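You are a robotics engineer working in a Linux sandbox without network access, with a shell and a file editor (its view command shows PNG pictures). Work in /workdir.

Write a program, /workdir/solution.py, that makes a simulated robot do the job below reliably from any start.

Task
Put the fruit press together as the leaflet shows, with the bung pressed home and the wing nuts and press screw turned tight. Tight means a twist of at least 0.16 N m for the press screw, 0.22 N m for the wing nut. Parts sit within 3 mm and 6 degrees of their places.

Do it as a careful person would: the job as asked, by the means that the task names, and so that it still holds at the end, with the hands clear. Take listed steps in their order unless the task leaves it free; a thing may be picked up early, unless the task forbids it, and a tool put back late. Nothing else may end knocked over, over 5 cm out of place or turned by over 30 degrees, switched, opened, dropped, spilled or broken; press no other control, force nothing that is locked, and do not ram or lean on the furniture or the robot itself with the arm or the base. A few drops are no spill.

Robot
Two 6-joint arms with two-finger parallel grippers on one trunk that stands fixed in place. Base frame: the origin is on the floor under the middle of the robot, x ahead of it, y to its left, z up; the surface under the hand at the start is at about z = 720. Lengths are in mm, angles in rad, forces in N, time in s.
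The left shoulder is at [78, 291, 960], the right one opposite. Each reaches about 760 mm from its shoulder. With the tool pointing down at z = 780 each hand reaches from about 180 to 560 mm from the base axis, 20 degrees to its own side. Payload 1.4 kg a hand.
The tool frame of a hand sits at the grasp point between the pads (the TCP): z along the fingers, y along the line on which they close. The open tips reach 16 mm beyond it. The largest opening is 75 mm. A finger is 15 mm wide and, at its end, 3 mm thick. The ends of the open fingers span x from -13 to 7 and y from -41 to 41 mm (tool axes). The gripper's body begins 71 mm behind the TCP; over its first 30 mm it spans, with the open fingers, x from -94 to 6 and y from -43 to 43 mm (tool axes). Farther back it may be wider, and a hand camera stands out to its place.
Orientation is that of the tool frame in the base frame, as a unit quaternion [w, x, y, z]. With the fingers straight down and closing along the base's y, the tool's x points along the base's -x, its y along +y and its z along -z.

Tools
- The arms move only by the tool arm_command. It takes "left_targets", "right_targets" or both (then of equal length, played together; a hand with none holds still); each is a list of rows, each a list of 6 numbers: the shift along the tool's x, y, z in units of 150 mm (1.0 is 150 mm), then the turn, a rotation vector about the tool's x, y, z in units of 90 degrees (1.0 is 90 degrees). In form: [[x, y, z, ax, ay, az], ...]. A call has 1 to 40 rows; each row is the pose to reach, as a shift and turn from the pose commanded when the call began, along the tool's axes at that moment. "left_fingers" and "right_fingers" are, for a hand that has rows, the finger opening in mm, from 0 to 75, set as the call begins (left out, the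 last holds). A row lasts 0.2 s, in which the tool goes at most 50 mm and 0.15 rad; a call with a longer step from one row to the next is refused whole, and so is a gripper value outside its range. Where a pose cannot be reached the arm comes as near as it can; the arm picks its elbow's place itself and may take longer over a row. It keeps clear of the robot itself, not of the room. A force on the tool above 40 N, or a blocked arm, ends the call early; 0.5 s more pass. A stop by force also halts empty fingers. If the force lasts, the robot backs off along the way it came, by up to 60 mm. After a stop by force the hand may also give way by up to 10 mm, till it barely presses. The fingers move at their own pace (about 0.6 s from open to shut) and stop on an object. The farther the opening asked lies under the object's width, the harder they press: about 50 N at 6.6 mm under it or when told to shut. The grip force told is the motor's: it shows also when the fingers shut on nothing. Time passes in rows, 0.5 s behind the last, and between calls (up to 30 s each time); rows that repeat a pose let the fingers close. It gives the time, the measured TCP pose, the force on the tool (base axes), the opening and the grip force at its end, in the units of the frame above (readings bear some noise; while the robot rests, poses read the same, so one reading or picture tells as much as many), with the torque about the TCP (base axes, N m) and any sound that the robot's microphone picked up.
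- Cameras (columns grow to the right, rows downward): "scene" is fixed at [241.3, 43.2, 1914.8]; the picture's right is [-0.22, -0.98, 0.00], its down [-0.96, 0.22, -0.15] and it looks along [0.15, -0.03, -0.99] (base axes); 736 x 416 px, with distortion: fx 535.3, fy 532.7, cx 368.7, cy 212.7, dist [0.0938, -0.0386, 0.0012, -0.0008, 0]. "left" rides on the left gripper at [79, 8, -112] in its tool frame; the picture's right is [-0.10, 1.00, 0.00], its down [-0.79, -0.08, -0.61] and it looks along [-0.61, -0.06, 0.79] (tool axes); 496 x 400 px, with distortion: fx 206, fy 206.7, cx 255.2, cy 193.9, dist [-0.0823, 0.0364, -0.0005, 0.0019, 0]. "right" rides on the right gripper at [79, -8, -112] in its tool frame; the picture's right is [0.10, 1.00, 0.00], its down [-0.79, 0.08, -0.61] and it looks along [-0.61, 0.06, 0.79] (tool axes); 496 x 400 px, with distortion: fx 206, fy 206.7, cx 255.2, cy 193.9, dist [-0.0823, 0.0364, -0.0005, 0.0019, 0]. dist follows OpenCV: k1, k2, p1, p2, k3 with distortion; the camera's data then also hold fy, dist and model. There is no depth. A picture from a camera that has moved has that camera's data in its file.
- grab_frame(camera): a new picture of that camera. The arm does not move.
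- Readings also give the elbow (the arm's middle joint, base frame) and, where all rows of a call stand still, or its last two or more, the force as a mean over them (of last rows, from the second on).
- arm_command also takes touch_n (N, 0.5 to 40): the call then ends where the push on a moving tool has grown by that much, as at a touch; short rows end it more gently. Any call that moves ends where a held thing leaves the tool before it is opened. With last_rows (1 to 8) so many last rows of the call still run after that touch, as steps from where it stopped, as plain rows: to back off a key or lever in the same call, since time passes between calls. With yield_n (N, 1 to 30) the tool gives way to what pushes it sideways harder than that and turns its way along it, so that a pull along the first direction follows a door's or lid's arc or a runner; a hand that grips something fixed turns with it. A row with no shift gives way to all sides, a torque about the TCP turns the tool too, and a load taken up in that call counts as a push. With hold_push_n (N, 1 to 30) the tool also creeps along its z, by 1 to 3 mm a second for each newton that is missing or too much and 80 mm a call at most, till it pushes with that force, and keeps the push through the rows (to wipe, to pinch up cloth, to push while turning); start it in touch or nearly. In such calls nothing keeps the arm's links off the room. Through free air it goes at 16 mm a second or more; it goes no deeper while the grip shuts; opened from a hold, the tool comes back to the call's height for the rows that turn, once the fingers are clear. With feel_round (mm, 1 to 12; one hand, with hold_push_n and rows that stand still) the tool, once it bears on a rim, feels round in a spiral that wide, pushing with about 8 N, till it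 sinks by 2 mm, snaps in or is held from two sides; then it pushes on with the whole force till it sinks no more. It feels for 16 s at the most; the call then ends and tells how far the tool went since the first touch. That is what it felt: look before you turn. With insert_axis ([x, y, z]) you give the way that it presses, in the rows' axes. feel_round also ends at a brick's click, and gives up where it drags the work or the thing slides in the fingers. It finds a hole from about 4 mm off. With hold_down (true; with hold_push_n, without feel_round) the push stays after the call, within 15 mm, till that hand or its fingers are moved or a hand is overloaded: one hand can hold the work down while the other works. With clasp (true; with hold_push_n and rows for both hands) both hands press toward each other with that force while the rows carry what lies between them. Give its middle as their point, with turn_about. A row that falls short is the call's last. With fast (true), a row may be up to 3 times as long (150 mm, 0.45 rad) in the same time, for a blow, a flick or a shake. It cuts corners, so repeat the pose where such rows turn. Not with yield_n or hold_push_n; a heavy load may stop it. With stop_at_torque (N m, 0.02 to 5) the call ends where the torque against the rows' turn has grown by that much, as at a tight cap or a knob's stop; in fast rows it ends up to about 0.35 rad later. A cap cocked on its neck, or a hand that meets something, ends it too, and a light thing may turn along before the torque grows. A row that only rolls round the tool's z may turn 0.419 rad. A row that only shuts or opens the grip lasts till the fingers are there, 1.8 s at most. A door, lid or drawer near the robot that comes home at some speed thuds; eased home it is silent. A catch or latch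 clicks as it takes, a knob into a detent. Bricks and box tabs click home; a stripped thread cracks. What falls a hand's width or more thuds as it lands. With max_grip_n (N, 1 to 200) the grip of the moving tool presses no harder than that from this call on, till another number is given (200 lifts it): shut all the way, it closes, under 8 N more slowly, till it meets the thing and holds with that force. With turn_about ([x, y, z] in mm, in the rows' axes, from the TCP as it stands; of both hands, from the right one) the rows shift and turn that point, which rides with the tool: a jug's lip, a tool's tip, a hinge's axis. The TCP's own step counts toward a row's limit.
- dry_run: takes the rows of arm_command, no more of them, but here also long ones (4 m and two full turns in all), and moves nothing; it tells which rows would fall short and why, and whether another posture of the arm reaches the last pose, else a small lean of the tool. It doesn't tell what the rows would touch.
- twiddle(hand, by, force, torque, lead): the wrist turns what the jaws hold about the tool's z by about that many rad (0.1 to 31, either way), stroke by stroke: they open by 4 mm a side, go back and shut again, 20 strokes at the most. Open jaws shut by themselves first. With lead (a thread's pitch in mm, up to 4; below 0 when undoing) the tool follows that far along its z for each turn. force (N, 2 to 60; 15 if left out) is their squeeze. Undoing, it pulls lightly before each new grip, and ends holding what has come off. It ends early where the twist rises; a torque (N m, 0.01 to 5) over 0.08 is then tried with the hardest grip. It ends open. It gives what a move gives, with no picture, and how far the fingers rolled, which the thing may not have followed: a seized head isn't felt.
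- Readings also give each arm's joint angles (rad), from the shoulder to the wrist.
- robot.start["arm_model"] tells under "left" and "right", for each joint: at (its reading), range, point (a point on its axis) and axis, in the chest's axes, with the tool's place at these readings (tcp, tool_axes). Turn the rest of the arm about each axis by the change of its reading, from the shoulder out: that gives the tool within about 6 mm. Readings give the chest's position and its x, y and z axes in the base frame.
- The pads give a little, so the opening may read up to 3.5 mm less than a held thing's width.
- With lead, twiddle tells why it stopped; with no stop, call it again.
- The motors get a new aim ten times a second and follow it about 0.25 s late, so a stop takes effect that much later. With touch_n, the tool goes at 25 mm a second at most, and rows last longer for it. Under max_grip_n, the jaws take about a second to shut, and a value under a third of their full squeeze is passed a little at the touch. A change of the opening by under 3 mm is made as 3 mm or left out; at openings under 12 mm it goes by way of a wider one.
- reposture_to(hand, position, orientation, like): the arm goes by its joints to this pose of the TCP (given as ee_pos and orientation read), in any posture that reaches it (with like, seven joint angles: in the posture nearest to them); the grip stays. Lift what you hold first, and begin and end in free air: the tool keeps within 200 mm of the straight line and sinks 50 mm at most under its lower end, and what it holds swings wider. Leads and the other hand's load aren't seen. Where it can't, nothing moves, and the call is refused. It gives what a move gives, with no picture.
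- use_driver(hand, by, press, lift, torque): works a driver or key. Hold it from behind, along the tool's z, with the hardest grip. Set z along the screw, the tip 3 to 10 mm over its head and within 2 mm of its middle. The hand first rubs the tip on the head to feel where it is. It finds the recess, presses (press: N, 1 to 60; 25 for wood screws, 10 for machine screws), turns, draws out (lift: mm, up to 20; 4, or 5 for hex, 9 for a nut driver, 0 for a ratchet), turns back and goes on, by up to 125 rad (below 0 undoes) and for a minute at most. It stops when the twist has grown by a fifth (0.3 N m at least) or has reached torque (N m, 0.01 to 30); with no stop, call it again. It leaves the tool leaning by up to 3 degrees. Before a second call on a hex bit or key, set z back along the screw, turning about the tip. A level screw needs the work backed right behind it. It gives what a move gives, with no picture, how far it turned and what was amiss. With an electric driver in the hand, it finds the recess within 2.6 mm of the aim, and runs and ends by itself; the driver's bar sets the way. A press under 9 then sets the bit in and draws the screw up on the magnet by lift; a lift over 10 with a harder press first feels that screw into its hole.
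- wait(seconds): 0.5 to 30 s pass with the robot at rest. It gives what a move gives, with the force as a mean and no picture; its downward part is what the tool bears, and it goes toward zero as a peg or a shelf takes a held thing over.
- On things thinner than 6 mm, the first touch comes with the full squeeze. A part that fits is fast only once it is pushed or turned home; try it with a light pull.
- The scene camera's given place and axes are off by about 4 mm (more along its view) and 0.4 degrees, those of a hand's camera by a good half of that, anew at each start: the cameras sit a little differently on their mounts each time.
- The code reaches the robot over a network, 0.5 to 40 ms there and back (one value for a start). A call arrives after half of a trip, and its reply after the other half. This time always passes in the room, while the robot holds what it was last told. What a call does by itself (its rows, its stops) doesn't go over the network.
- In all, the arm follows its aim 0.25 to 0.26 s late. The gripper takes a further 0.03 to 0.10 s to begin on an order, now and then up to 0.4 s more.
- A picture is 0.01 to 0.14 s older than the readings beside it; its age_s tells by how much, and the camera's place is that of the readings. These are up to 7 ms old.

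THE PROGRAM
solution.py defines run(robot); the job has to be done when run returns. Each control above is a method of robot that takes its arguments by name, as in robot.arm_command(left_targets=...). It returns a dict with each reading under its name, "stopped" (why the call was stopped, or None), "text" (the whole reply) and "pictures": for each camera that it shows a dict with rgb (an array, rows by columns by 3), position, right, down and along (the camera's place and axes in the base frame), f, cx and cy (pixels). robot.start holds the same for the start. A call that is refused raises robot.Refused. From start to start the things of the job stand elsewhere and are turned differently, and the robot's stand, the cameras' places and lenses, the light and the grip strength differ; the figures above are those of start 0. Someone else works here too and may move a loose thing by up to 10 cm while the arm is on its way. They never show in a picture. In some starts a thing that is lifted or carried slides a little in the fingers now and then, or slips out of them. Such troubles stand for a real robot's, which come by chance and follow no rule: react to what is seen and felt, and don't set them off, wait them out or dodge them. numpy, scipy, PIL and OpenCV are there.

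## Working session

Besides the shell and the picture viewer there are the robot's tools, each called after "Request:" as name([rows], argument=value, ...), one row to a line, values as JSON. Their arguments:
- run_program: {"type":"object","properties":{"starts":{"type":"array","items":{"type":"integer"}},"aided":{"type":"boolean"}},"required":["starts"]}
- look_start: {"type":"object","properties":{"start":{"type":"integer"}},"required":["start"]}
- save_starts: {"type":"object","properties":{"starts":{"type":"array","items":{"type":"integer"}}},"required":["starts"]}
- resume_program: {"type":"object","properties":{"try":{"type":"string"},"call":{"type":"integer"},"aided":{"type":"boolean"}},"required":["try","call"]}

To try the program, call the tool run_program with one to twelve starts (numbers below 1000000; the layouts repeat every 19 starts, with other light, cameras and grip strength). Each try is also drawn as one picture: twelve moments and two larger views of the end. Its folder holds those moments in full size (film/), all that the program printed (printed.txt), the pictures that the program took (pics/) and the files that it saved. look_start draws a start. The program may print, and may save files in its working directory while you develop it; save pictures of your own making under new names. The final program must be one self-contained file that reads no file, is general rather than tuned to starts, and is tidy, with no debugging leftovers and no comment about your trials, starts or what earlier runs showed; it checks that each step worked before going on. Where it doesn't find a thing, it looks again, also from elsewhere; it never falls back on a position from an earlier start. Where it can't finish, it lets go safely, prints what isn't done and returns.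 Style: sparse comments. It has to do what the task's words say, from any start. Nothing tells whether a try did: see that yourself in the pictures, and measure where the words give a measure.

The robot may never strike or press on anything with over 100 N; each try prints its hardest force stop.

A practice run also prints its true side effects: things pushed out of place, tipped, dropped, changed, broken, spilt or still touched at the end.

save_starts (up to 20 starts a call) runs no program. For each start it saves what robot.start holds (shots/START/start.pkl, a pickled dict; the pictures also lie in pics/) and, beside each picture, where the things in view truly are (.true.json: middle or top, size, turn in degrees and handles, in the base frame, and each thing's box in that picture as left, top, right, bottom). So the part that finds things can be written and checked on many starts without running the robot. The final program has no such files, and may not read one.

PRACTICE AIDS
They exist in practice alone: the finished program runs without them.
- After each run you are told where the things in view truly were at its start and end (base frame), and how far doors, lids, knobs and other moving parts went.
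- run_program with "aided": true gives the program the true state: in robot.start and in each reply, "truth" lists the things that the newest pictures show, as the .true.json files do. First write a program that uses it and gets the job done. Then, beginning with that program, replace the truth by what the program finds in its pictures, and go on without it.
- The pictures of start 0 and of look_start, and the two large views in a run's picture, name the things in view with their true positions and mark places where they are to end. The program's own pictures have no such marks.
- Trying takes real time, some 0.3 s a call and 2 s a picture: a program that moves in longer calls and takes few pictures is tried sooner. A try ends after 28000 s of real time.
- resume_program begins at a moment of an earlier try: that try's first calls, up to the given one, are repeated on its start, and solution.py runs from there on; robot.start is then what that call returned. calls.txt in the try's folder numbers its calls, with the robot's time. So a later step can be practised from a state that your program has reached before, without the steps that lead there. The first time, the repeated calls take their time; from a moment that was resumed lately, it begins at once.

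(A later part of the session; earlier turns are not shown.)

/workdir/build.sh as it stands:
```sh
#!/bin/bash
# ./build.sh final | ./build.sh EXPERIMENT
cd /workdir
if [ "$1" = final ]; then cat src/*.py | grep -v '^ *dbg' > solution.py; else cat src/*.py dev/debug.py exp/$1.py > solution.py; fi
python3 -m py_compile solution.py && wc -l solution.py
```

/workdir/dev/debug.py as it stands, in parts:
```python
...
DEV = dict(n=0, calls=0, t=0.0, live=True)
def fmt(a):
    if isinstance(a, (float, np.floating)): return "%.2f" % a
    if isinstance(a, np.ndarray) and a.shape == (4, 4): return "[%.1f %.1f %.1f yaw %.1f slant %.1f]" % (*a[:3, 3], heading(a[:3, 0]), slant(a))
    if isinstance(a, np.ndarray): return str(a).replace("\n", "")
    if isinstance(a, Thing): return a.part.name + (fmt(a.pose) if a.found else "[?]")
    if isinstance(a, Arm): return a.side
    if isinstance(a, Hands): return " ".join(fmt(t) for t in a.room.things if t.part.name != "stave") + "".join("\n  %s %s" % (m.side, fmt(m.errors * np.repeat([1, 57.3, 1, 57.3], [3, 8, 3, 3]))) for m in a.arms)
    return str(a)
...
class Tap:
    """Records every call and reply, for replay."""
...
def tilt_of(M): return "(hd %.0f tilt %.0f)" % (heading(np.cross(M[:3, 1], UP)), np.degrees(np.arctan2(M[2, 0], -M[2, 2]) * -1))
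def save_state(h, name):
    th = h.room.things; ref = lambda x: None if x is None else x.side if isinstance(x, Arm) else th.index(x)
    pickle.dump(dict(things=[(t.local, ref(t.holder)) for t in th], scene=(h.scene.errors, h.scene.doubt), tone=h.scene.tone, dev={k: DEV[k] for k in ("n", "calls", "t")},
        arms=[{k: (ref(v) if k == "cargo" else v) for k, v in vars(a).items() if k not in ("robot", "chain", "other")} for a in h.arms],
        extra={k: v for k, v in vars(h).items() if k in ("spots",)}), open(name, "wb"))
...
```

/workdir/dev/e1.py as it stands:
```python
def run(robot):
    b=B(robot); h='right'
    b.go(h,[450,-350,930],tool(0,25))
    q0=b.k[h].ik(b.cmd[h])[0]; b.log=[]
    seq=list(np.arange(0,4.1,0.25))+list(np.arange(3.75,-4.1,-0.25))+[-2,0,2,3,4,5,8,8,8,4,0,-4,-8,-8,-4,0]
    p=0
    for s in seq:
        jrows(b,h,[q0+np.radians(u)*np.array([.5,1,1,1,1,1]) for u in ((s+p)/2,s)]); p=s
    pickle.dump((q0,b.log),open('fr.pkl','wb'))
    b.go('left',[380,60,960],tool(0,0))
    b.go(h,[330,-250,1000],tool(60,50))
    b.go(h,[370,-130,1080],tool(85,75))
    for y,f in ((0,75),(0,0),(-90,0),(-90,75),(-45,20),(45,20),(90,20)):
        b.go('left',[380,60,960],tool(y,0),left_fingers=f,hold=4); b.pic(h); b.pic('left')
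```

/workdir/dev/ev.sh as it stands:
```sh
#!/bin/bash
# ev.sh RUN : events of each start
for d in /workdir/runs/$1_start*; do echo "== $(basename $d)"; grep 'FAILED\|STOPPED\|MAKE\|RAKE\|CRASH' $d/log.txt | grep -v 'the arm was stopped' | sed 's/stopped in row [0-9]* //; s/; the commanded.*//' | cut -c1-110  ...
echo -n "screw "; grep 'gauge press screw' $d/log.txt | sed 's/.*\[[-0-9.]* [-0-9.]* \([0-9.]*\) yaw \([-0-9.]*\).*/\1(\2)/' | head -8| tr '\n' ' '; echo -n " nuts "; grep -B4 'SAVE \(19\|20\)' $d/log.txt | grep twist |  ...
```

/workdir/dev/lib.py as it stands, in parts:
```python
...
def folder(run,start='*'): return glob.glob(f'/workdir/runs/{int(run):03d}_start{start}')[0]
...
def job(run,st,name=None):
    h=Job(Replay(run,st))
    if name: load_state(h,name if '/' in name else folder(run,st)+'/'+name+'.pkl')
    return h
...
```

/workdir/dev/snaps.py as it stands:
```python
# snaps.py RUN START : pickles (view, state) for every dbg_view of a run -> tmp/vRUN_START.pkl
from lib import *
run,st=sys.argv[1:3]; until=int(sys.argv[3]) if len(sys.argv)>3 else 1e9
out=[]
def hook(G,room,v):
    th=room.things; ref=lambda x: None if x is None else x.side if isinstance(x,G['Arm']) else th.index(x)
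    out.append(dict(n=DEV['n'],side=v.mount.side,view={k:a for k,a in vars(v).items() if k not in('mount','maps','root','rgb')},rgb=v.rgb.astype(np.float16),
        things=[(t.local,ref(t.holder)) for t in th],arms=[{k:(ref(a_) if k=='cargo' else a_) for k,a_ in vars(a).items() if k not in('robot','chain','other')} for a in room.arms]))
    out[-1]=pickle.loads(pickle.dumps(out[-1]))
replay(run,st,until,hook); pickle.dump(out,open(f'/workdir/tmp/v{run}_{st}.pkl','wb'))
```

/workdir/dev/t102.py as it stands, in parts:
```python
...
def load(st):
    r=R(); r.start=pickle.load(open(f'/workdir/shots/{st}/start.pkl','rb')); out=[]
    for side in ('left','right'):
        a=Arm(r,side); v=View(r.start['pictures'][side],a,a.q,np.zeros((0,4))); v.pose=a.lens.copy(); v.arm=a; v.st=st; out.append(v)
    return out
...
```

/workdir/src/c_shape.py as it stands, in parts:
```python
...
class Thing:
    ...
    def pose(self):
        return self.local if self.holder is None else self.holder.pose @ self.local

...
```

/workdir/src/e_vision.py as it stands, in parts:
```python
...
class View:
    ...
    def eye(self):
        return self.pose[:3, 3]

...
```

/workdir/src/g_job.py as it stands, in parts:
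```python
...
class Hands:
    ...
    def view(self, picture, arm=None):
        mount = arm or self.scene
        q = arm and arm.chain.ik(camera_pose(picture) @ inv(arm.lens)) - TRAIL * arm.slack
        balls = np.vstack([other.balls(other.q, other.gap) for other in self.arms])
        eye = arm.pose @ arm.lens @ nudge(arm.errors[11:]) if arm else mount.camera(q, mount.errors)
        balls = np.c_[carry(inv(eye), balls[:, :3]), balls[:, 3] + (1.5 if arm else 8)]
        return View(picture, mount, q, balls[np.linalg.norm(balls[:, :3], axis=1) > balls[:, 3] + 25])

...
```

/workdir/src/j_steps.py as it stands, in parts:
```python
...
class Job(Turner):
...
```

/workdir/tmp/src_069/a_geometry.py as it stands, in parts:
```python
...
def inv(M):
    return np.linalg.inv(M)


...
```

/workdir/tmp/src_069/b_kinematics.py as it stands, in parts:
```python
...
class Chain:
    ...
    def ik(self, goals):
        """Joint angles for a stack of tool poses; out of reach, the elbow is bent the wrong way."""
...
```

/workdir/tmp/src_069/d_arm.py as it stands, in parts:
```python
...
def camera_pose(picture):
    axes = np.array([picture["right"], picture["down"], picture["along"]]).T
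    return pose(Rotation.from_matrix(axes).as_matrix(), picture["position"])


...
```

```bash
cd /workdir; ls runs/072_start80/pics | wc -l; ls runs/072_start80/pics | tail -4; ls runs/072_start80/film; grep -n 'wait\|reposture' runs/072_start80/calls.txt | head -20
```

```text
906
996_right.json
996_right.png
998_right.json
998_right.png
00_0s.png
01_96s.png
02_201s.png
03_390s.png
04_748s.png
05_979s.png
06_1167s.png
07_1438s.png
08_1720s.png
09_1976s.png
10_2141s.png
11_2431s.png
34:34 77.8 s wait
35:35 78.5 s reposture_to
36:36 79.6 s wait
37:37 80.3 s reposture_to
107:107 201.6 s wait
108:108 202.3 s reposture_to
109:109 203.4 s wait
110:110 204.1 s reposture_to
```

View /workdir/runs/072_start80/film.png

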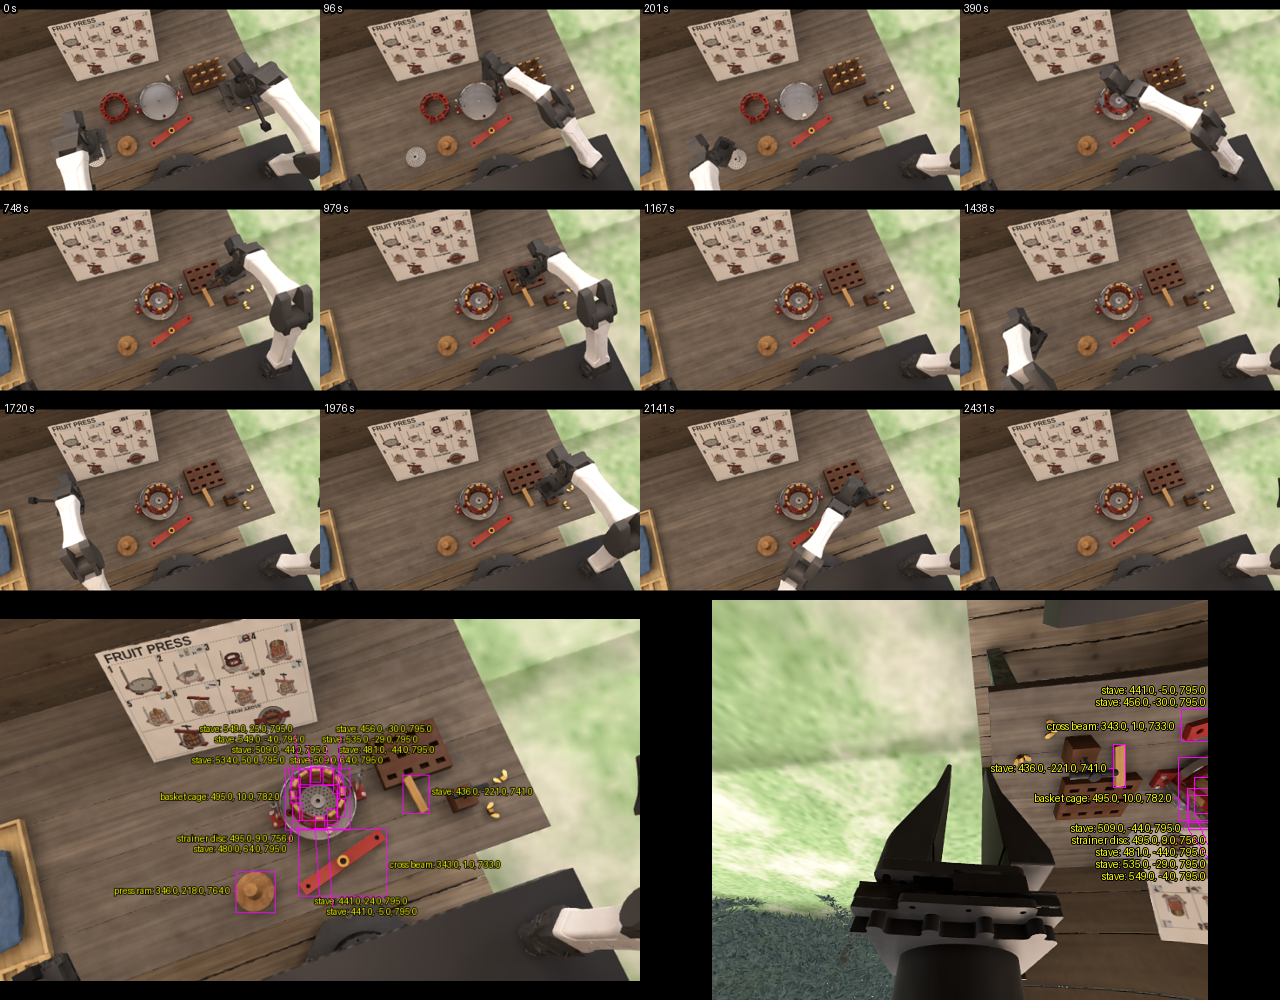

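```bash
cd /workdir; cat runs/072_start80/calls.txt | sed -n 1,3p; awk '$2>640 && $2<760' runs/072_start80/calls.txt | awk '{printf "%s:%s:%s ", $1,$2,substr($4,1,4)}'; echo; ls runs/072_start80/pics | grep png | sort -n | awk -F_ '$1>360 && $1<450' | tr '\n' ' '; cat dev/lib.py | head -80
```

```text
1 2.4 s arm_command
2 5.1 s arm_command
3 5.2 s grab_frame
395:640.2:arm_ 396:640.2:grab 397:641.5:arm_ 398:642.7:arm_ 399:643.8:arm_ 400:644.9:arm_ 401:646.9:arm_ 402:648.4:arm_ 403:649.3:arm_ 404:650.2:arm_ 405:652.4:arm_ 406:652.4:grab 407:654.5:arm_ 408:658.4:arm_ 409:658.4:grab 410:660.7:arm_ 411:660.7:grab 412:662.0:arm_ 413:663.9:arm_ 414:664.8:arm_ 415:667.8:arm_ 416:672.4:arm_ 417:672.4:grab 418:674.3:arm_ 419:674.3:grab 420:675.7:arm_ 421:676.8:arm_ 422:678.7:arm_ 423:680.2:arm_ 424:681.8:arm_ 425:683.3:arm_ 426:684.2:arm_ 427:685.1:arm_ 428:687.1:arm_ 429:687.1:grab 430:689.0:arm_ 431:693.6:arm_ 432:693.6:grab 433:695.9:arm_ 434:695.9:grab 435:697.1:arm_ 436:699.1:arm_ 437:700.2:arm_ 438:701.3:arm_ 439:702.2:arm_ 440:705.1:arm_ 441:707.1:arm_ 442:707.1:grab 443:710.0:arm_ 444:710.0:grab 445:711.4:arm_ 446:712.5:arm_ 447:713.6:arm_ 448:713.6:grab 449:715.3:arm_ 450:716.5:arm_ 451:717.6:arm_ 452:718.7:arm_ 453:720.6:arm_ 454:724.8:arm_ 455:727.5:arm_ 456:729.3:arm_ 457:729.3:grab 458:732.2:arm_ 459:732.2:grab 460:733.6:arm_ 461:734.7:arm_ 462:735.8:arm_ 463:737.7:arm_ 464:739.3:arm_ 465:740.2:arm_ 466:741.1:arm_ 467:742.8:arm_ 468:742.8:grab 469:744.3:arm_ 470:744.5:grab 471:748.4:arm_ 472:748.5:grab 473:748.8:grab 474:749.4:grab 475:752.4:arm_ 476:752.4:grab 477:755.7:arm_ 478:755.7:grab 479:759.1:arm_ 480:759.1:grab 
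371_right.png 374_right.png 376_right.png 384_right.png 386_right.png 399_right.png 402_right.png 404_right.png 411_right.png 414_right.png 427_right.png 430_right.png 432_right.png 438_right.png 440_right.png import sys,glob,pickle,os,time
os.environ['OMP_NUM_THREADS']=os.environ['OPENBLAS_NUM_THREADS']='1'
for f in sorted(glob.glob('/workdir/src/*.py'))+['/workdir/dev/debug.py']: exec(compile(open(f).read(),f,'exec'))
DEV['dir']='/workdir/tmp'
def sheet(ims,cols,name='a'):
    h=max(i.shape[0] for i in ims); w=max(i.shape[1] for i in ims)
    ims=[np.pad(i,((0,h-i.shape[0]),(0,w-i.shape[1]),(0,0))) for i in ims]
    while len(ims)%cols: ims.append(ims[0]*0)
    cv2.imwrite(f'/workdir/tmp/{name}.png',np.vstack([np.hstack(ims[i:i+cols]) for i in range(0,len(ims),cols)]))
class End(BaseException): pass
def folder(run,start='*'): return glob.glob(f'/workdir/runs/{int(run):03d}_start{start}')[0]
class Replay:
    class Refused(Exception): pass
    def __init__(s,run,start='*',until=1e9):
        s.f=open(folder(run,start)+'/tape.pkl','rb'); s.start=pickle.load(s.f); s.until=until; DEV.update(n=0,calls=0,t=0.)
    def __getattr__(s,name):
        def call(**k):
            if DEV['calls']>=s.until: raise End('until')
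            try: n,_,r=pickle.load(s.f)
            except EOFError: raise End('tape out')
            if n!=name: raise End(f'diverged at {DEV["calls"]}: {name} for {n}')
            DEV['calls']+=1; DEV['n']+=name=='grab_frame'; DEV['t']=r.get('time',DEV['t']); return r
        return call
def tape(run,start='*'):
    f=open(folder(run,start)+'/tape.pkl','rb'); out=[('start',{},pickle.load(f))]
    while True:
        try: out.append(pickle.load(f))
        except EOFError: return out
def plot(curves,w=260,h=260,dots=True,title=''):
    im=np.full((h,w,3),255,np.uint8); A=np.vstack([np.c_[x,y] for x,y in curves]); lo,hi=A.min(0),A.max(0); hi=hi+1e-6
    f=lambda x,y: np.int32((np.c_[x,y]-lo)/(hi-lo)*[w-20,-(h-34)]+[10,h-16])
    if lo[1]<0<hi[1]: cv2.polylines(im,[f([lo[0],hi[0]],[0,0])],False,(200,200,200))
    for (x,y),c in zip(curves,itertools.cycle([(200,0,0),(0,0,220),(0,150,0),(0,150,200),(150,0,150),(0,0,0)])):
        if dots!='only': cv2.polylines(im,[f(x,y)],False,c,1,cv2.LINE_AA)
        if dots:
            for p in f(x,y): cv2.circle(im,tuple(p),1,c,-1)
    cv2.putText(im,'%s y %.2f..%.2f'%(title,lo[1],hi[1]),(2,12),0,.4,(0,0,0)); cv2.putText(im,'x %.2f..%.2f'%(lo[0],hi[0]),(2,h-3),0,.4,(0,0,0)); return im
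import io,contextlib,types
def replay(run,st,until=1e9,hook=None):
    """Runs the run's own solution.py on its tape; returns its module namespace with ['H']."""
    G={}; exec(compile(open(folder(run,st)+'/solution.py').read(),'sol','exec'),G)
    R=Replay(run,st,until); G['DEV']=DEV; DEV['log']=io.StringIO(); G['Tap']=lambda r:r; G['save_state']=lambda h,*a:G.update(H=h)
    G['dbg_view']=lambda room,v,text='': hook and hook(G,room,v)
    try: G['run'](R)
    except (End,Exception) as e: print("replay end:",e)
    DEV['log']=None; return G
def job(run,st,name=None):
    h=Job(Replay(run,st))
    if name: load_state(h,name if '/' in name else folder(run,st)+'/'+name+'.pkl')
    return h
def snaps(run,st):
    """Yields (n, job, view) with the state as it was at each dbg_view."""
    f=f'/workdir/tmp/v{run}_{st}.pkl'
    if not os.path.exists(f): os.system(f'cd /workdir/dev; python3 snaps.py {run} {st} >/dev/null')
    h=job(run,st); th=h.room.things; ref=lambda x: None if x is None else getattr(h,x) if isinstance(x,str) else th[x]
    for s in pickle.load(open(f,'rb')):
        for t,(l,o) in zip(th,s['things']): t.local,t.holder=l,ref(o)
        h.room.area=WORK_AREA[:2]+around(h.base.middle,510)[2:]
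        for a,d in zip(h.arms,s['arms']): vars(a).update(d); a.cargo=ref(a.cargo)
        v=View.__new__(View); vars(v).update(s['view']); v.mount=getattr(h,s['side']); v.maps={}; v.rgb=s['rgb'].astype(np.float32); v.root=np.sqrt(v.rgb+10); v.n=s['n']
        yield s['n'],h,v
RUNS={s:r for r,ss in ((22,(0,1,3,4,5,6)),(23,(7,8,9,10,11,13)),(24,(14,15,16,17,18)),(21,(2,12))) for s in ss}
def assemble(h):
    b=h.base; h.strainer.put(b.pose@shift(z=FLOOR),b); h.cage.put(b.pose@pose(rz(90),(0,0,FLOOR)),b)
    for s,slot in zip(h.staves,SLOTS): s.put(h.cage.pose@slot,h.cage)
    h.ram.put(b.pose@shift(z=FLOOR+20),b); h.beam.put(b.pose@pose(rz(90),(0,0,SHOULDER)),b); h.bung.put(b.pose@shift(DRAIN,0,FLOOR-7.2),b)
def topview(h,x=(250,780),y=(-480,330),sc=.55,text='',extra=()):
    im=np.full((int((x[1]-x[0])*sc),int((y[1]-y[0])*sc),3),235,np.uint8)
    f=lambda P: np.int32(np.c_[(y[1]-P[:,1])*sc,(x[1]-P[:,0])*sc]*8)
    col=dict(steel=(170,170,170),cream=(255,60,60),brown=(60,90,130),wood=(90,170,220),red=(40,40,200),brass=(0,160,0),black=(0,0,0))
    S=[(carry(t.pose,s),t) for t in h.room.known() for s in t.part.solids]
    for P,t in sorted(S,key=lambda a:a[0][:,2].max()+1000*(a[1].part.size<30)):
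        c=col[t.part.colour] if t is not h.leaflet else (200,220,220)
        if t is h.base and P[:,2].max()<TABLE+18: c=(120,120,200)
        if t is h.base and P[:,2].max()>TABLE+36: c=(70,70,70)
        if t is h.base and 18<P[:,2].max()-TABLE<27: cv2.polylines(im,[cv2.convexHull(f(P))],True,c,1,cv2.LINE_AA,3); continue
        cv2.fillConvexPoly(im,cv2.convexHull(f(P)),c,cv2.LINE_AA,3)
    for P,c in extra: cv2.polylines(im,[f(np.array(P))],False,c,1,cv2.LINE_AA,3)
    cv2.putText(im,str(text),(3,16),0,.6,(0,0,0),2); return im
def frames(h,run,st,wanted):
```

```bash
cd /workdir; python3 - <<'E'
import glob,re,json
from PIL import Image, ImageDraw
d='runs/072_start80'
pics=sorted(glob.glob(d+'/pics/*.png'),key=lambda p:int(p.split('/')[-1].split('_')[0]))
grabs=[l.split() for l in open(d+'/calls.txt') if 'grab' in l]
print(len(pics),len(grabs),[p.split('/')[-1] for p in pics[:6]])
pics=pics[len(pics)-len(grabs):]
sel=[(g,p) for g,p in zip(grabs,pics) if 690<float(g[1])<749]
out=Image.new('RGB',(496*4,400*3))
for k,(g,p) in enumerate(sel[:12]):
    im=Image.open(p).convert('RGB').crop((0,0,496,400)); ImageDraw.Draw(im).text((4,4),' '.join(g[:2])+' '+p.split('/')[-1],fill=(255,255,0)); out.paste(im,(496*(k%4),400*(k//4)))
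out.save('tmp/a.png')
E
```

```text
453 450 ['000_scene.png', '000_left.png', '000_right.png', '004_scene.png', '006_left.png', '008_left.png']
```

View /workdir/tmp/a.png

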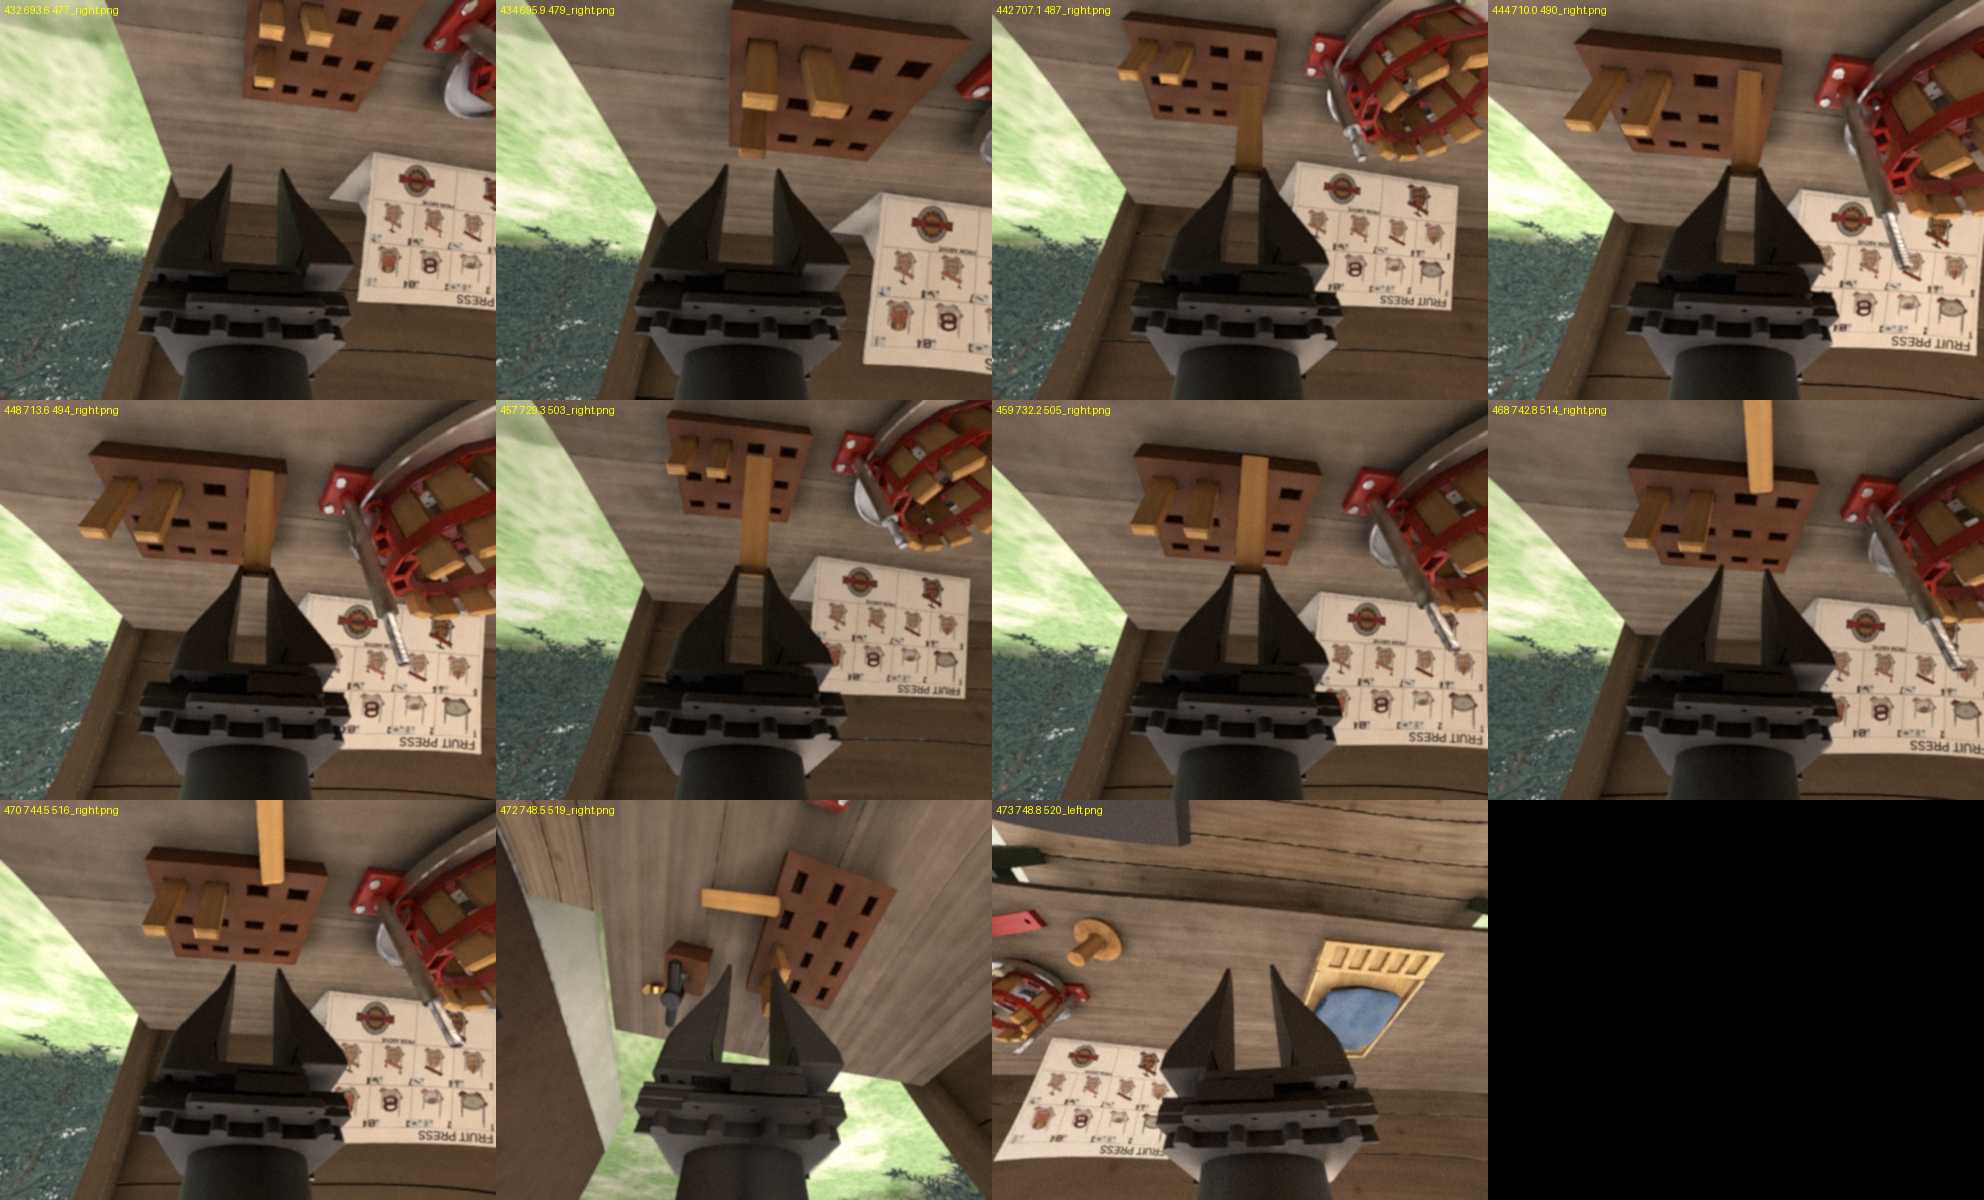

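```bash
cd /workdir; cat exp/e1.py; cat exp/e14.py; sed -n '/^def resume/,/^def /p;/^def carry_on/,/^def /p' dev/debug.py; cat > exp/e15.py <<'E'


_run = run
def run(robot):
    _attempt = Job.attempt
    class Enough(BaseException): pass
    _find = Job.find
    def find(self, earlier=()):
        if any(s.local is None for s in self.staves):
            DEV['lost'] = DEV.get('lost', 0) + 1
            if DEV['lost'] == 1: save_state(self, 'lost.pkl')
            if DEV['lost'] > 1: raise Enough
        return _find(self, earlier)
    Job.find = find
    Job.fit_ram = lambda self: (_ for _ in ()).throw(Enough())
    try: _run(Tap(robot))
    except Enough: print('enough')
E
sed -n '/^def save_state/,/^def /p;/^def dbg_save/,/^def /p' dev/debug.py
```

```text
run0 = run
def run(robot): run0(Tap(robot))

def run(robot):
    h = Job(Tap(robot)); h.survey(); dbg_save(h, 'survey')
    rng = np.random.default_rng(int(abs(robot.start['left_ee_pos'][0]) * 10))
    def drop(thing, dx, dy, z):
        x, y = h.base.pose[:2, 3] + [dx, dy]
        goals = [Stop(pose(rz(yaw), (x, y, TABLE + z))) for yaw in rng.uniform(0, 360, 3)]
        arm, stop, goal = h.bring(thing, goals)
        arm.fingers(arm.gap + 25); arm.cargo = None; thing.lose(); dbg('DROPPED', thing.part.name, stop.where)
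        arm.line(shift(z=40) @ arm.pose, 15, free=False)
    try:
        h.attempt(h.fit_bung); dbg_save(h, 'bung')
        h.attempt(drop, h.strainer, -rng.uniform(40, 90), rng.uniform(-50, 50), 100); h.attempt(h.fit_strainer); dbg_save(h, 'strainer')
        h.attempt(drop, h.cage, -rng.uniform(10, 110), rng.uniform(-15, 15), 100); h.attempt(h.fit_cage); dbg_save(h, 'cage')
        h.attempt(drop, h.ram, -rng.uniform(110, 150), rng.uniform(-100, 100), 135); h.attempt(h.fit_ram); dbg_save(h, 'ram')
        h.attempt(drop, h.beam, -rng.uniform(130, 170), rng.uniform(-100, 100), 150); h.attempt(h.fit_beam); dbg_save(h, 'beam')
        print('done')
    except Exception as e: print('stopped', e)
    h.clear_off()
def resume(robot, origin, state=None):
    """origin: folder of the try that began at the start; state: pickle path."""
    t = Tap(robot)
    if "arm_model" not in t.start or "pictures" not in t.start or len(t.start["pictures"]) < 3:
        t.start = pickle.load(open('/workdir/shots/%s/start.pkl' % origin.split('start')[1], 'rb'))
        t.f.seek(0); t.f.truncate(); pickle.dump(t.start, t.f)
    h = Job(t); load_state(h, '/workdir/runs/' + state); return h
def dbg_save(h, name):
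def carry_on(h, k0, skip=()):
    """Runs the steps after s<k0>.pkl."""
    DEV['k'] = k0 + 1
    try:
        for k, (name, *step) in enumerate(h.steps()):
            if k > k0:
                if name not in skip: h.attempt(*step)
                dbg_save(h, name)
        print('done')
    except Failed as e: print(e)
    h.clear_off()
def save_state(h, name):
    th = h.room.things; ref = lambda x: None if x is None else x.side if isinstance(x, Arm) else th.index(x)
    pickle.dump(dict(things=[(t.local, ref(t.holder)) for t in th], scene=(h.scene.errors, h.scene.doubt), tone=h.scene.tone, dev={k: DEV[k] for k in ("n", "calls", "t")},
        arms=[{k: (ref(v) if k == "cargo" else v) for k, v in vars(a).items() if k not in ("robot", "chain", "other")} for a in h.arms],
        extra={k: v for k, v in vars(h).items() if k in ("spots",)}), open(name, "wb"))
def load_state(h, name):
def dbg_save(h, name):
    if name == 'survey': DEV['k'] = 0; return save_state(h, 'survey.pkl')
    dbg('SAVE', DEV['k'], name); save_state(h, 's%d.pkl' % DEV['k']); DEV['k'] += 1
def carry_on(h, k0, skip=()):
```

Request:
save_starts(starts=[80])

```text
shots/80: start.pkl, pics/000_scene.true.json, pics/000_right.true.json, pics/000_left.true.json
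```

```bash
cd /workdir; ./build.sh e15
```

```text
2856 solution.py
```

Request:
run_program(starts=[80])

```text
start 80: the program ran to its end; ended at 859 s after 542 calls; force stops 0; side effects: none; picture: runs/074_start80/film.png
truly, at the start (base frame, mm): strainer disc middle [349.0, 371.0, 730.0], turned -91.0 degrees; basket cage middle [533.0, 215.0, 756.0], turned 143.0 degrees; stave middle [496.0, -182.0, 773.0], turned 0.0 degrees; stave middle [496.0, -224.0, 773.0], turned 0.0 degrees; stave middle [496.0, -266.0, 773.0], turned 0.0 degrees; stave middle [496.0, -308.0, 773.0], turned 0.0 degrees; stave middle [540.0, -182.0, 773.0], turned 0.0 degrees; stave middle [540.0, -224.0, 773.0], turned 0.0 degrees; stave middle [540.0, -266.0, 773.0], turned 0.0 degrees; stave middle [540.0, -308.0, 773.0], turned 0.0 degrees; stave middle [584.0, -182.0, 773.0], turned 0.0 degrees; stave middle [584.0, -224.0, 773.0], turned 0.0 degrees; stave middle [584.0, -266.0, 773.0], turned 0.0 degrees; stave middle [584.0, -308.0, 773.0], turned 0.0 degrees; press ram middle [346.0, 218.0, 764.0], turned -96.0 degrees; cross beam middle [343.0, 1.0, 733.0], turned -74.0 degrees
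truly, at the end (base frame, mm): strainer disc middle [495.0, 10.0, 756.0], turned -88.0 degrees; basket cage middle [495.0, 9.0, 782.0], turned 90.0 degrees; stave middle [509.0, 64.0, 795.0], turned -105.0 degrees; stave middle [549.0, -5.0, 795.0], turned -15.0 degrees; stave middle [441.0, 24.0, 795.0], turned -15.0 degrees; stave middle [481.0, 63.0, 795.0], turned -75.0 degrees; stave middle [481.0, -44.0, 795.0], turned 75.0 degrees; stave middle [510.0, -44.0, 795.0], turned -75.0 degrees; stave middle [534.0, -31.0, 795.0], turned -45.0 degrees; stave middle [455.0, 49.0, 795.0], turned -45.0 degrees; stave middle [535.0, 49.0, 795.0], turned 45.0 degrees; stave middle [455.0, -30.0, 795.0], turned 45.0 degrees; stave middle [549.0, 24.0, 795.0], turned 15.0 degrees; stave middle [441.0, -5.0, 795.0], turned 15.0 degrees; press ram middle [346.0, 218.0, 764.0], turned -96.0 degrees; cross beam middle [343.0, 1.0, 733.0], turned -74.0 degrees
enough
```

```bash
cd /workdir; ls runs | tail -3; dev/ev.sh 074; cat runs/072_start80/pics/487_right.json | head -c 700; echo; sed -n '/^def frames/,/^def /p' dev/lib.py; grep -n 'rack\|pocket' runs/074_start80/log.txt | head -3 | cut -c1-200; grep 'plan stave' runs/074_start80/log.txt | tail -9 | cut -c1-200
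```

```text
072_start84
072_start85
074_start80
== 074_start80
468/98 755 FAILED the stave is not where it was 
screw  nuts 
{"position": [383.7, -195.5, 1025.6], "right": [-0.1397, 0.9891, -0.0478], "down": [0.5549, 0.1182, 0.8235], "along": [0.8202, 0.0885, -0.5653], "f": 206.0, "cx": 255.2, "cy": 193.9, "fy": 206.7, "dist": [-0.0823, 0.0364, -0.0005, 0.0019, 0], "model": "radial", "age_s": 0.033}
def frames(h,run,st,wanted):
    """Yields (n, view) from a tape, with the arms as they were read."""
    f=open(folder(run,st)+'/tape.pkl','rb'); pickle.load(f); n=0
    while n<max(wanted):
        name,k,r=pickle.load(f)
        if name=='grab_frame':
            n+=1
            if n in wanted:
                side=k['camera']; arm=None if side=='scene' else getattr(h,side)
                if arm: arm.correction=np.eye(4)
                v=h.view(r['pictures'][side],arm); v.n=n; yield n,v
        else:
            for a in h.arms:
                if a.side+'_joint angles' in r: a.note(r)
8:25/11 40   try rack[539.1 -246.2 720.0 yaw 0.1 slant 0.0] 0.91
26:25/11 40   try rack[540.6 -245.6 720.7 yaw 0.1 slant 0.0] 0.94
59:25/11 40 SURVEY base[495.4 9.8 719.2 yaw 0.2 slant 0.0] rack[540.9 -245.4 720.7 yaw 0.1 slant 0.0] basket cage[533.0 214.5 720.4 yaw 143.1 slant 0.0] cross beam[343.2 0.4 720.1 yaw 105.6 slant 0.0]
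352/72 579 plan stave 4.99 carries 2 right tilts (hd 0 tilt 20) (hd 0 tilt 20) width 20 to [496.3 -183.1 724.5 yaw 0.1 slant 0.0]
373/77 610 plan stave 2.97 carries 1 right tilts (hd 90 tilt 40) (hd 15 tilt 40) width 10 to [480.8 63.8 753.2 yaw -74.8 slant 0.0]
398/82 650 plan stave 6.23 carries 2 right tilts (hd 0 tilt 70) (hd 0 tilt 70) width 20 to [496.2 -183.6 724.2 yaw 0.5 slant 0.0]
419/87 680 plan stave 3.86 carries 1 right tilts (hd 90 tilt 40) (hd 15 tilt 40) width 10 to [510.0 -44.3 753.2 yaw -74.8 slant 0.0]
444/92 720 plan stave 5.98 carries 2 right tilts (hd 0 tilt 20) (hd 0 tilt 20) width 20 to [496.3 -183.7 724.1 yaw 0.1 slant 0.0]
466/97 751 plan stave 3.61 carries 1 right tilts (hd 91 tilt 40) (hd 45 tilt 40) width 10 to [535.1 -29.7 753.2 yaw -44.8 slant 0.0]
473/102 760 plan stave 4.39 carries 1 right tilts (hd 91 tilt 40) (hd 45 tilt 40) width 10 to [535.1 -29.7 753.2 yaw -44.8 slant 0.0]
497/107 794 plan stave 5.45 carries 2 right tilts (hd 3 tilt 20) (hd 3 tilt 20) width 20 to [496.7 -186.5 723.9 yaw 2.7 slant 0.0]
518/112 824 plan stave 3.18 carries 1 right tilts (hd 90 tilt 35) (hd 45 tilt 35) width 10 to [455.7 49.3 753.2 yaw -44.8 slant 0.0]
```

```bash
cd /workdir; ./build.sh final; cmp solution.py tmp/final_071.py && echo "identical to the 11/12 version"
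```

```text
2694 solution.py
identical to the 11/12 version
```

Request:
run_program(starts=[86])

```text
start 86: the program ran to its end; ended at 1732 s after 1092 calls; force stops 0; side effects: none; picture: runs/075_start86/film.png
truly, at the start (base frame, mm): strainer disc middle [389.0, 358.0, 730.0], turned 7.0 degrees; basket cage middle [565.0, 361.0, 756.0], turned 100.0 degrees; stave middle [496.0, -132.0, 773.0], turned 0.0 degrees; stave middle [496.0, -174.0, 773.0], turned 0.0 degrees; stave middle [496.0, -216.0, 773.0], turned 0.0 degrees; stave middle [496.0, -258.0, 773.0], turned 0.0 degrees; stave middle [540.0, -132.0, 773.0], turned 0.0 degrees; stave middle [540.0, -174.0, 773.0], turned 0.0 degrees; stave middle [540.0, -216.0, 773.0], turned 0.0 degrees; stave middle [540.0, -258.0, 773.0], turned 0.0 degrees; stave middle [584.0, -132.0, 773.0], turned 0.0 degrees; stave middle [584.0, -174.0, 773.0], turned 0.0 degrees; stave middle [584.0, -216.0, 773.0], turned 0.0 degrees; stave middle [584.0, -258.0, 773.0], turned 0.0 degrees; press ram middle [420.0, 169.0, 764.0], turned -62.0 degrees; cross beam middle [302.0, 154.0, 733.0], turned 81.0 degrees
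truly, at the end (base frame, mm): strainer disc middle [495.0, 60.0, 756.0], turned 5.0 degrees; basket cage middle [495.0, 60.0, 782.0], turned 90.0 degrees; stave middle [481.0, 6.0, 795.0], turned -105.0 degrees; stave middle [509.0, 114.0, 795.0], turned -105.0 degrees; stave middle [441.0, 74.0, 795.0], turned -15.0 degrees; stave middle [509.0, 6.0, 795.0], turned -75.0 degrees; stave middle [549.0, 45.0, 795.0], turned -15.0 degrees; stave middle [481.0, 114.0, 795.0], turned -74.0 degrees; stave middle [534.0, 19.0, 795.0], turned -45.0 degrees; stave middle [455.0, 99.0, 795.0], turned -44.0 degrees; stave middle [535.0, 100.0, 795.0], turned 45.0 degrees; stave middle [455.0, 20.0, 795.0], turned 45.0 degrees; stave middle [549.0, 74.0, 795.0], turned 15.0 degrees; stave middle [441.0, 45.0, 795.0], turned 15.0 degrees; press ram middle [494.0, 60.0, 810.0], turned -64.0 degrees; cross beam middle [495.0, 60.0, 887.0], turned 91.0 degrees
The press is put together.
```

```bash
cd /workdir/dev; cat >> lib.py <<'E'
def pic(h,run,st,n,gap=75):
    """A View from a run's pics/ folder (no tape)."""
    import json
    f=glob.glob(folder(run,st)+'/pics/%03d_*.png'%n)[0]; side=f.split('_')[-1][:-4]
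    j=f[:-4]+'.json'
    p=json.load(open(j if os.path.exists(j) else folder(run,st)+'/pics/000_scene.json')); p['rgb']=cv2.imread(f)[...,::-1].copy()
    arm=None if side=='scene' else getattr(h,side)
    if arm: arm.correction=np.eye(4); arm.motors=arm.chain.ik(camera_pose(p)@inv(arm.lens)); arm.slack=np.zeros(6); arm.gap=gap
    v=h.view(p,arm); v.n=n; return v
E
sed -n '/^def dbg_view/,/^def /p;/^def draw/,/^def /p;/^def overlay/,/^def /p' debug.py
cat > t110.py <<'E'
from lib import *
h=job(74,80,'s11'); a=h.right; room=h.room
print([(k,s.holder is h.rack and np.round(s.pose[:2,3])) for k,s in enumerate(h.staves)])
for n in (477,479,487,490,494,503,505,514,516):
    v=pic(h,72,80,n,20); print(n,fmt(a.pose[:3,3]),tilt_of(a.pose))
E
python3 t110.py
```

```text
def overlay(room, v, sc=2, at=None, half=40, text="", things=None, balls=False):
    im = cv2.resize(v.rgb[:, :, ::-1].clip(0, 255).astype(np.uint8), None, fx=sc, fy=sc, interpolation=cv2.INTER_CUBIC)
    P = room.outline(v, room.known() if things is None else things)[0]
    for p in (v.project(P) + .5) * sc - .5: cv2.circle(im, tuple(np.round(p * 8).astype(int)), 6 if sc < 3 else 8, (0, 255, 0), -1, cv2.LINE_AA, 3)
    if balls:
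        for b in v.balls:
            if b[2] > 20: cv2.circle(im, tuple(((v.project(carry(v.pose, b[:3])) + .5) * sc).astype(int)), int(b[3] / b[2] * v.focal[0] * sc), (255, 200, 0), 1)
    if at is not None: im = cv2.getRectSubPix(im, (2 * half * sc, 2 * half * sc), tuple((v.project(np.array(at, float)) + .5) * sc))
    if v.mount.side != "scene": im = im[::-1, ::-1]
    im = np.ascontiguousarray(im); cv2.putText(im, str(text), (3, 18), 0, .6, (0, 255, 255), 1); return im
def dbg_view(room, v, text=""):
def dbg_view(room, v, text=""):
    cv2.imwrite(DEV.get("dir", ".") + "/o%03d.jpg" % getattr(v, "n", DEV["n"]), overlay(room, v, 3, text="%d %s" % (getattr(v, "n", DEV["n"]), text)), [1, 88])
class Tap:
    """Records every call and reply, for replay."""
    def __init__(s, robot):
        s.robot, s.start, s.Refused = robot, robot.start, robot.Refused
        DEV["log"] = open("log.txt", "w")
        s.f = open("tape.pkl", "wb"); pickle.dump(robot.start, s.f)
    def __getattr__(s, name):
        def call(**k):
            r = getattr(s.robot, name)(**k)
            DEV["calls"] += 1; DEV["n"] += name == "grab_frame"; DEV["t"] = r.get("time", DEV["t"])
            if "truth" in r: DEV["truth"] = r["truth"]
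            keep = dict(r) if name == "grab_frame" else {a: b for a, b in r.items() if a != "pictures"}
            pickle.dump((name, k, keep), s.f); s.f.flush()
            if r.get("stopped") or any("reach" in a for a in r): dbg("STOPPED", r.get("stopped"), [b for a, b in r.items() if "reach" in a])
            snd = [(a, b) for a, b in r.items() if "sound" in a or "heard" in a]
            if snd: dbg("SOUND", snd)
            return r
        return call
def tilt_of(M): return "(hd %.0f tilt %.0f)" % (heading(np.cross(M[:3, 1], UP)), np.degrees(np.arctan2(M[2, 0], -M[2, 2]) * -1))
[(0, False), (1, False), (2, False), (3, False), (4, False), (5, array([ 540., -225.])), (6, array([ 541., -267.])), (7, array([ 541., -309.])), (8, False), (9, False), (10, False), (11, False)]
477 [ 540.8  -313.28  948.92] (hd 1 tilt 20)
479 [ 538.08 -306.12  850.75] (hd 1 tilt 20)
487 [ 492.6  -181.73  946.41] (hd 0 tilt 20)
490 [ 500.03 -182.07  857.86] (hd -0 tilt 22)
494 [ 493.02 -180.73  860.77] (hd 0 tilt 21)
503 [ 493.5  -226.33  965.65] (hd 0 tilt 20)
505 [ 493.49 -226.34  869.39] (hd 1 tilt 20)
514 [ 491.11 -225.31  858.81] (hd -0 tilt 20)
516 [ 490.62 -225.27  874.03] (hd -0 tilt 20)
```

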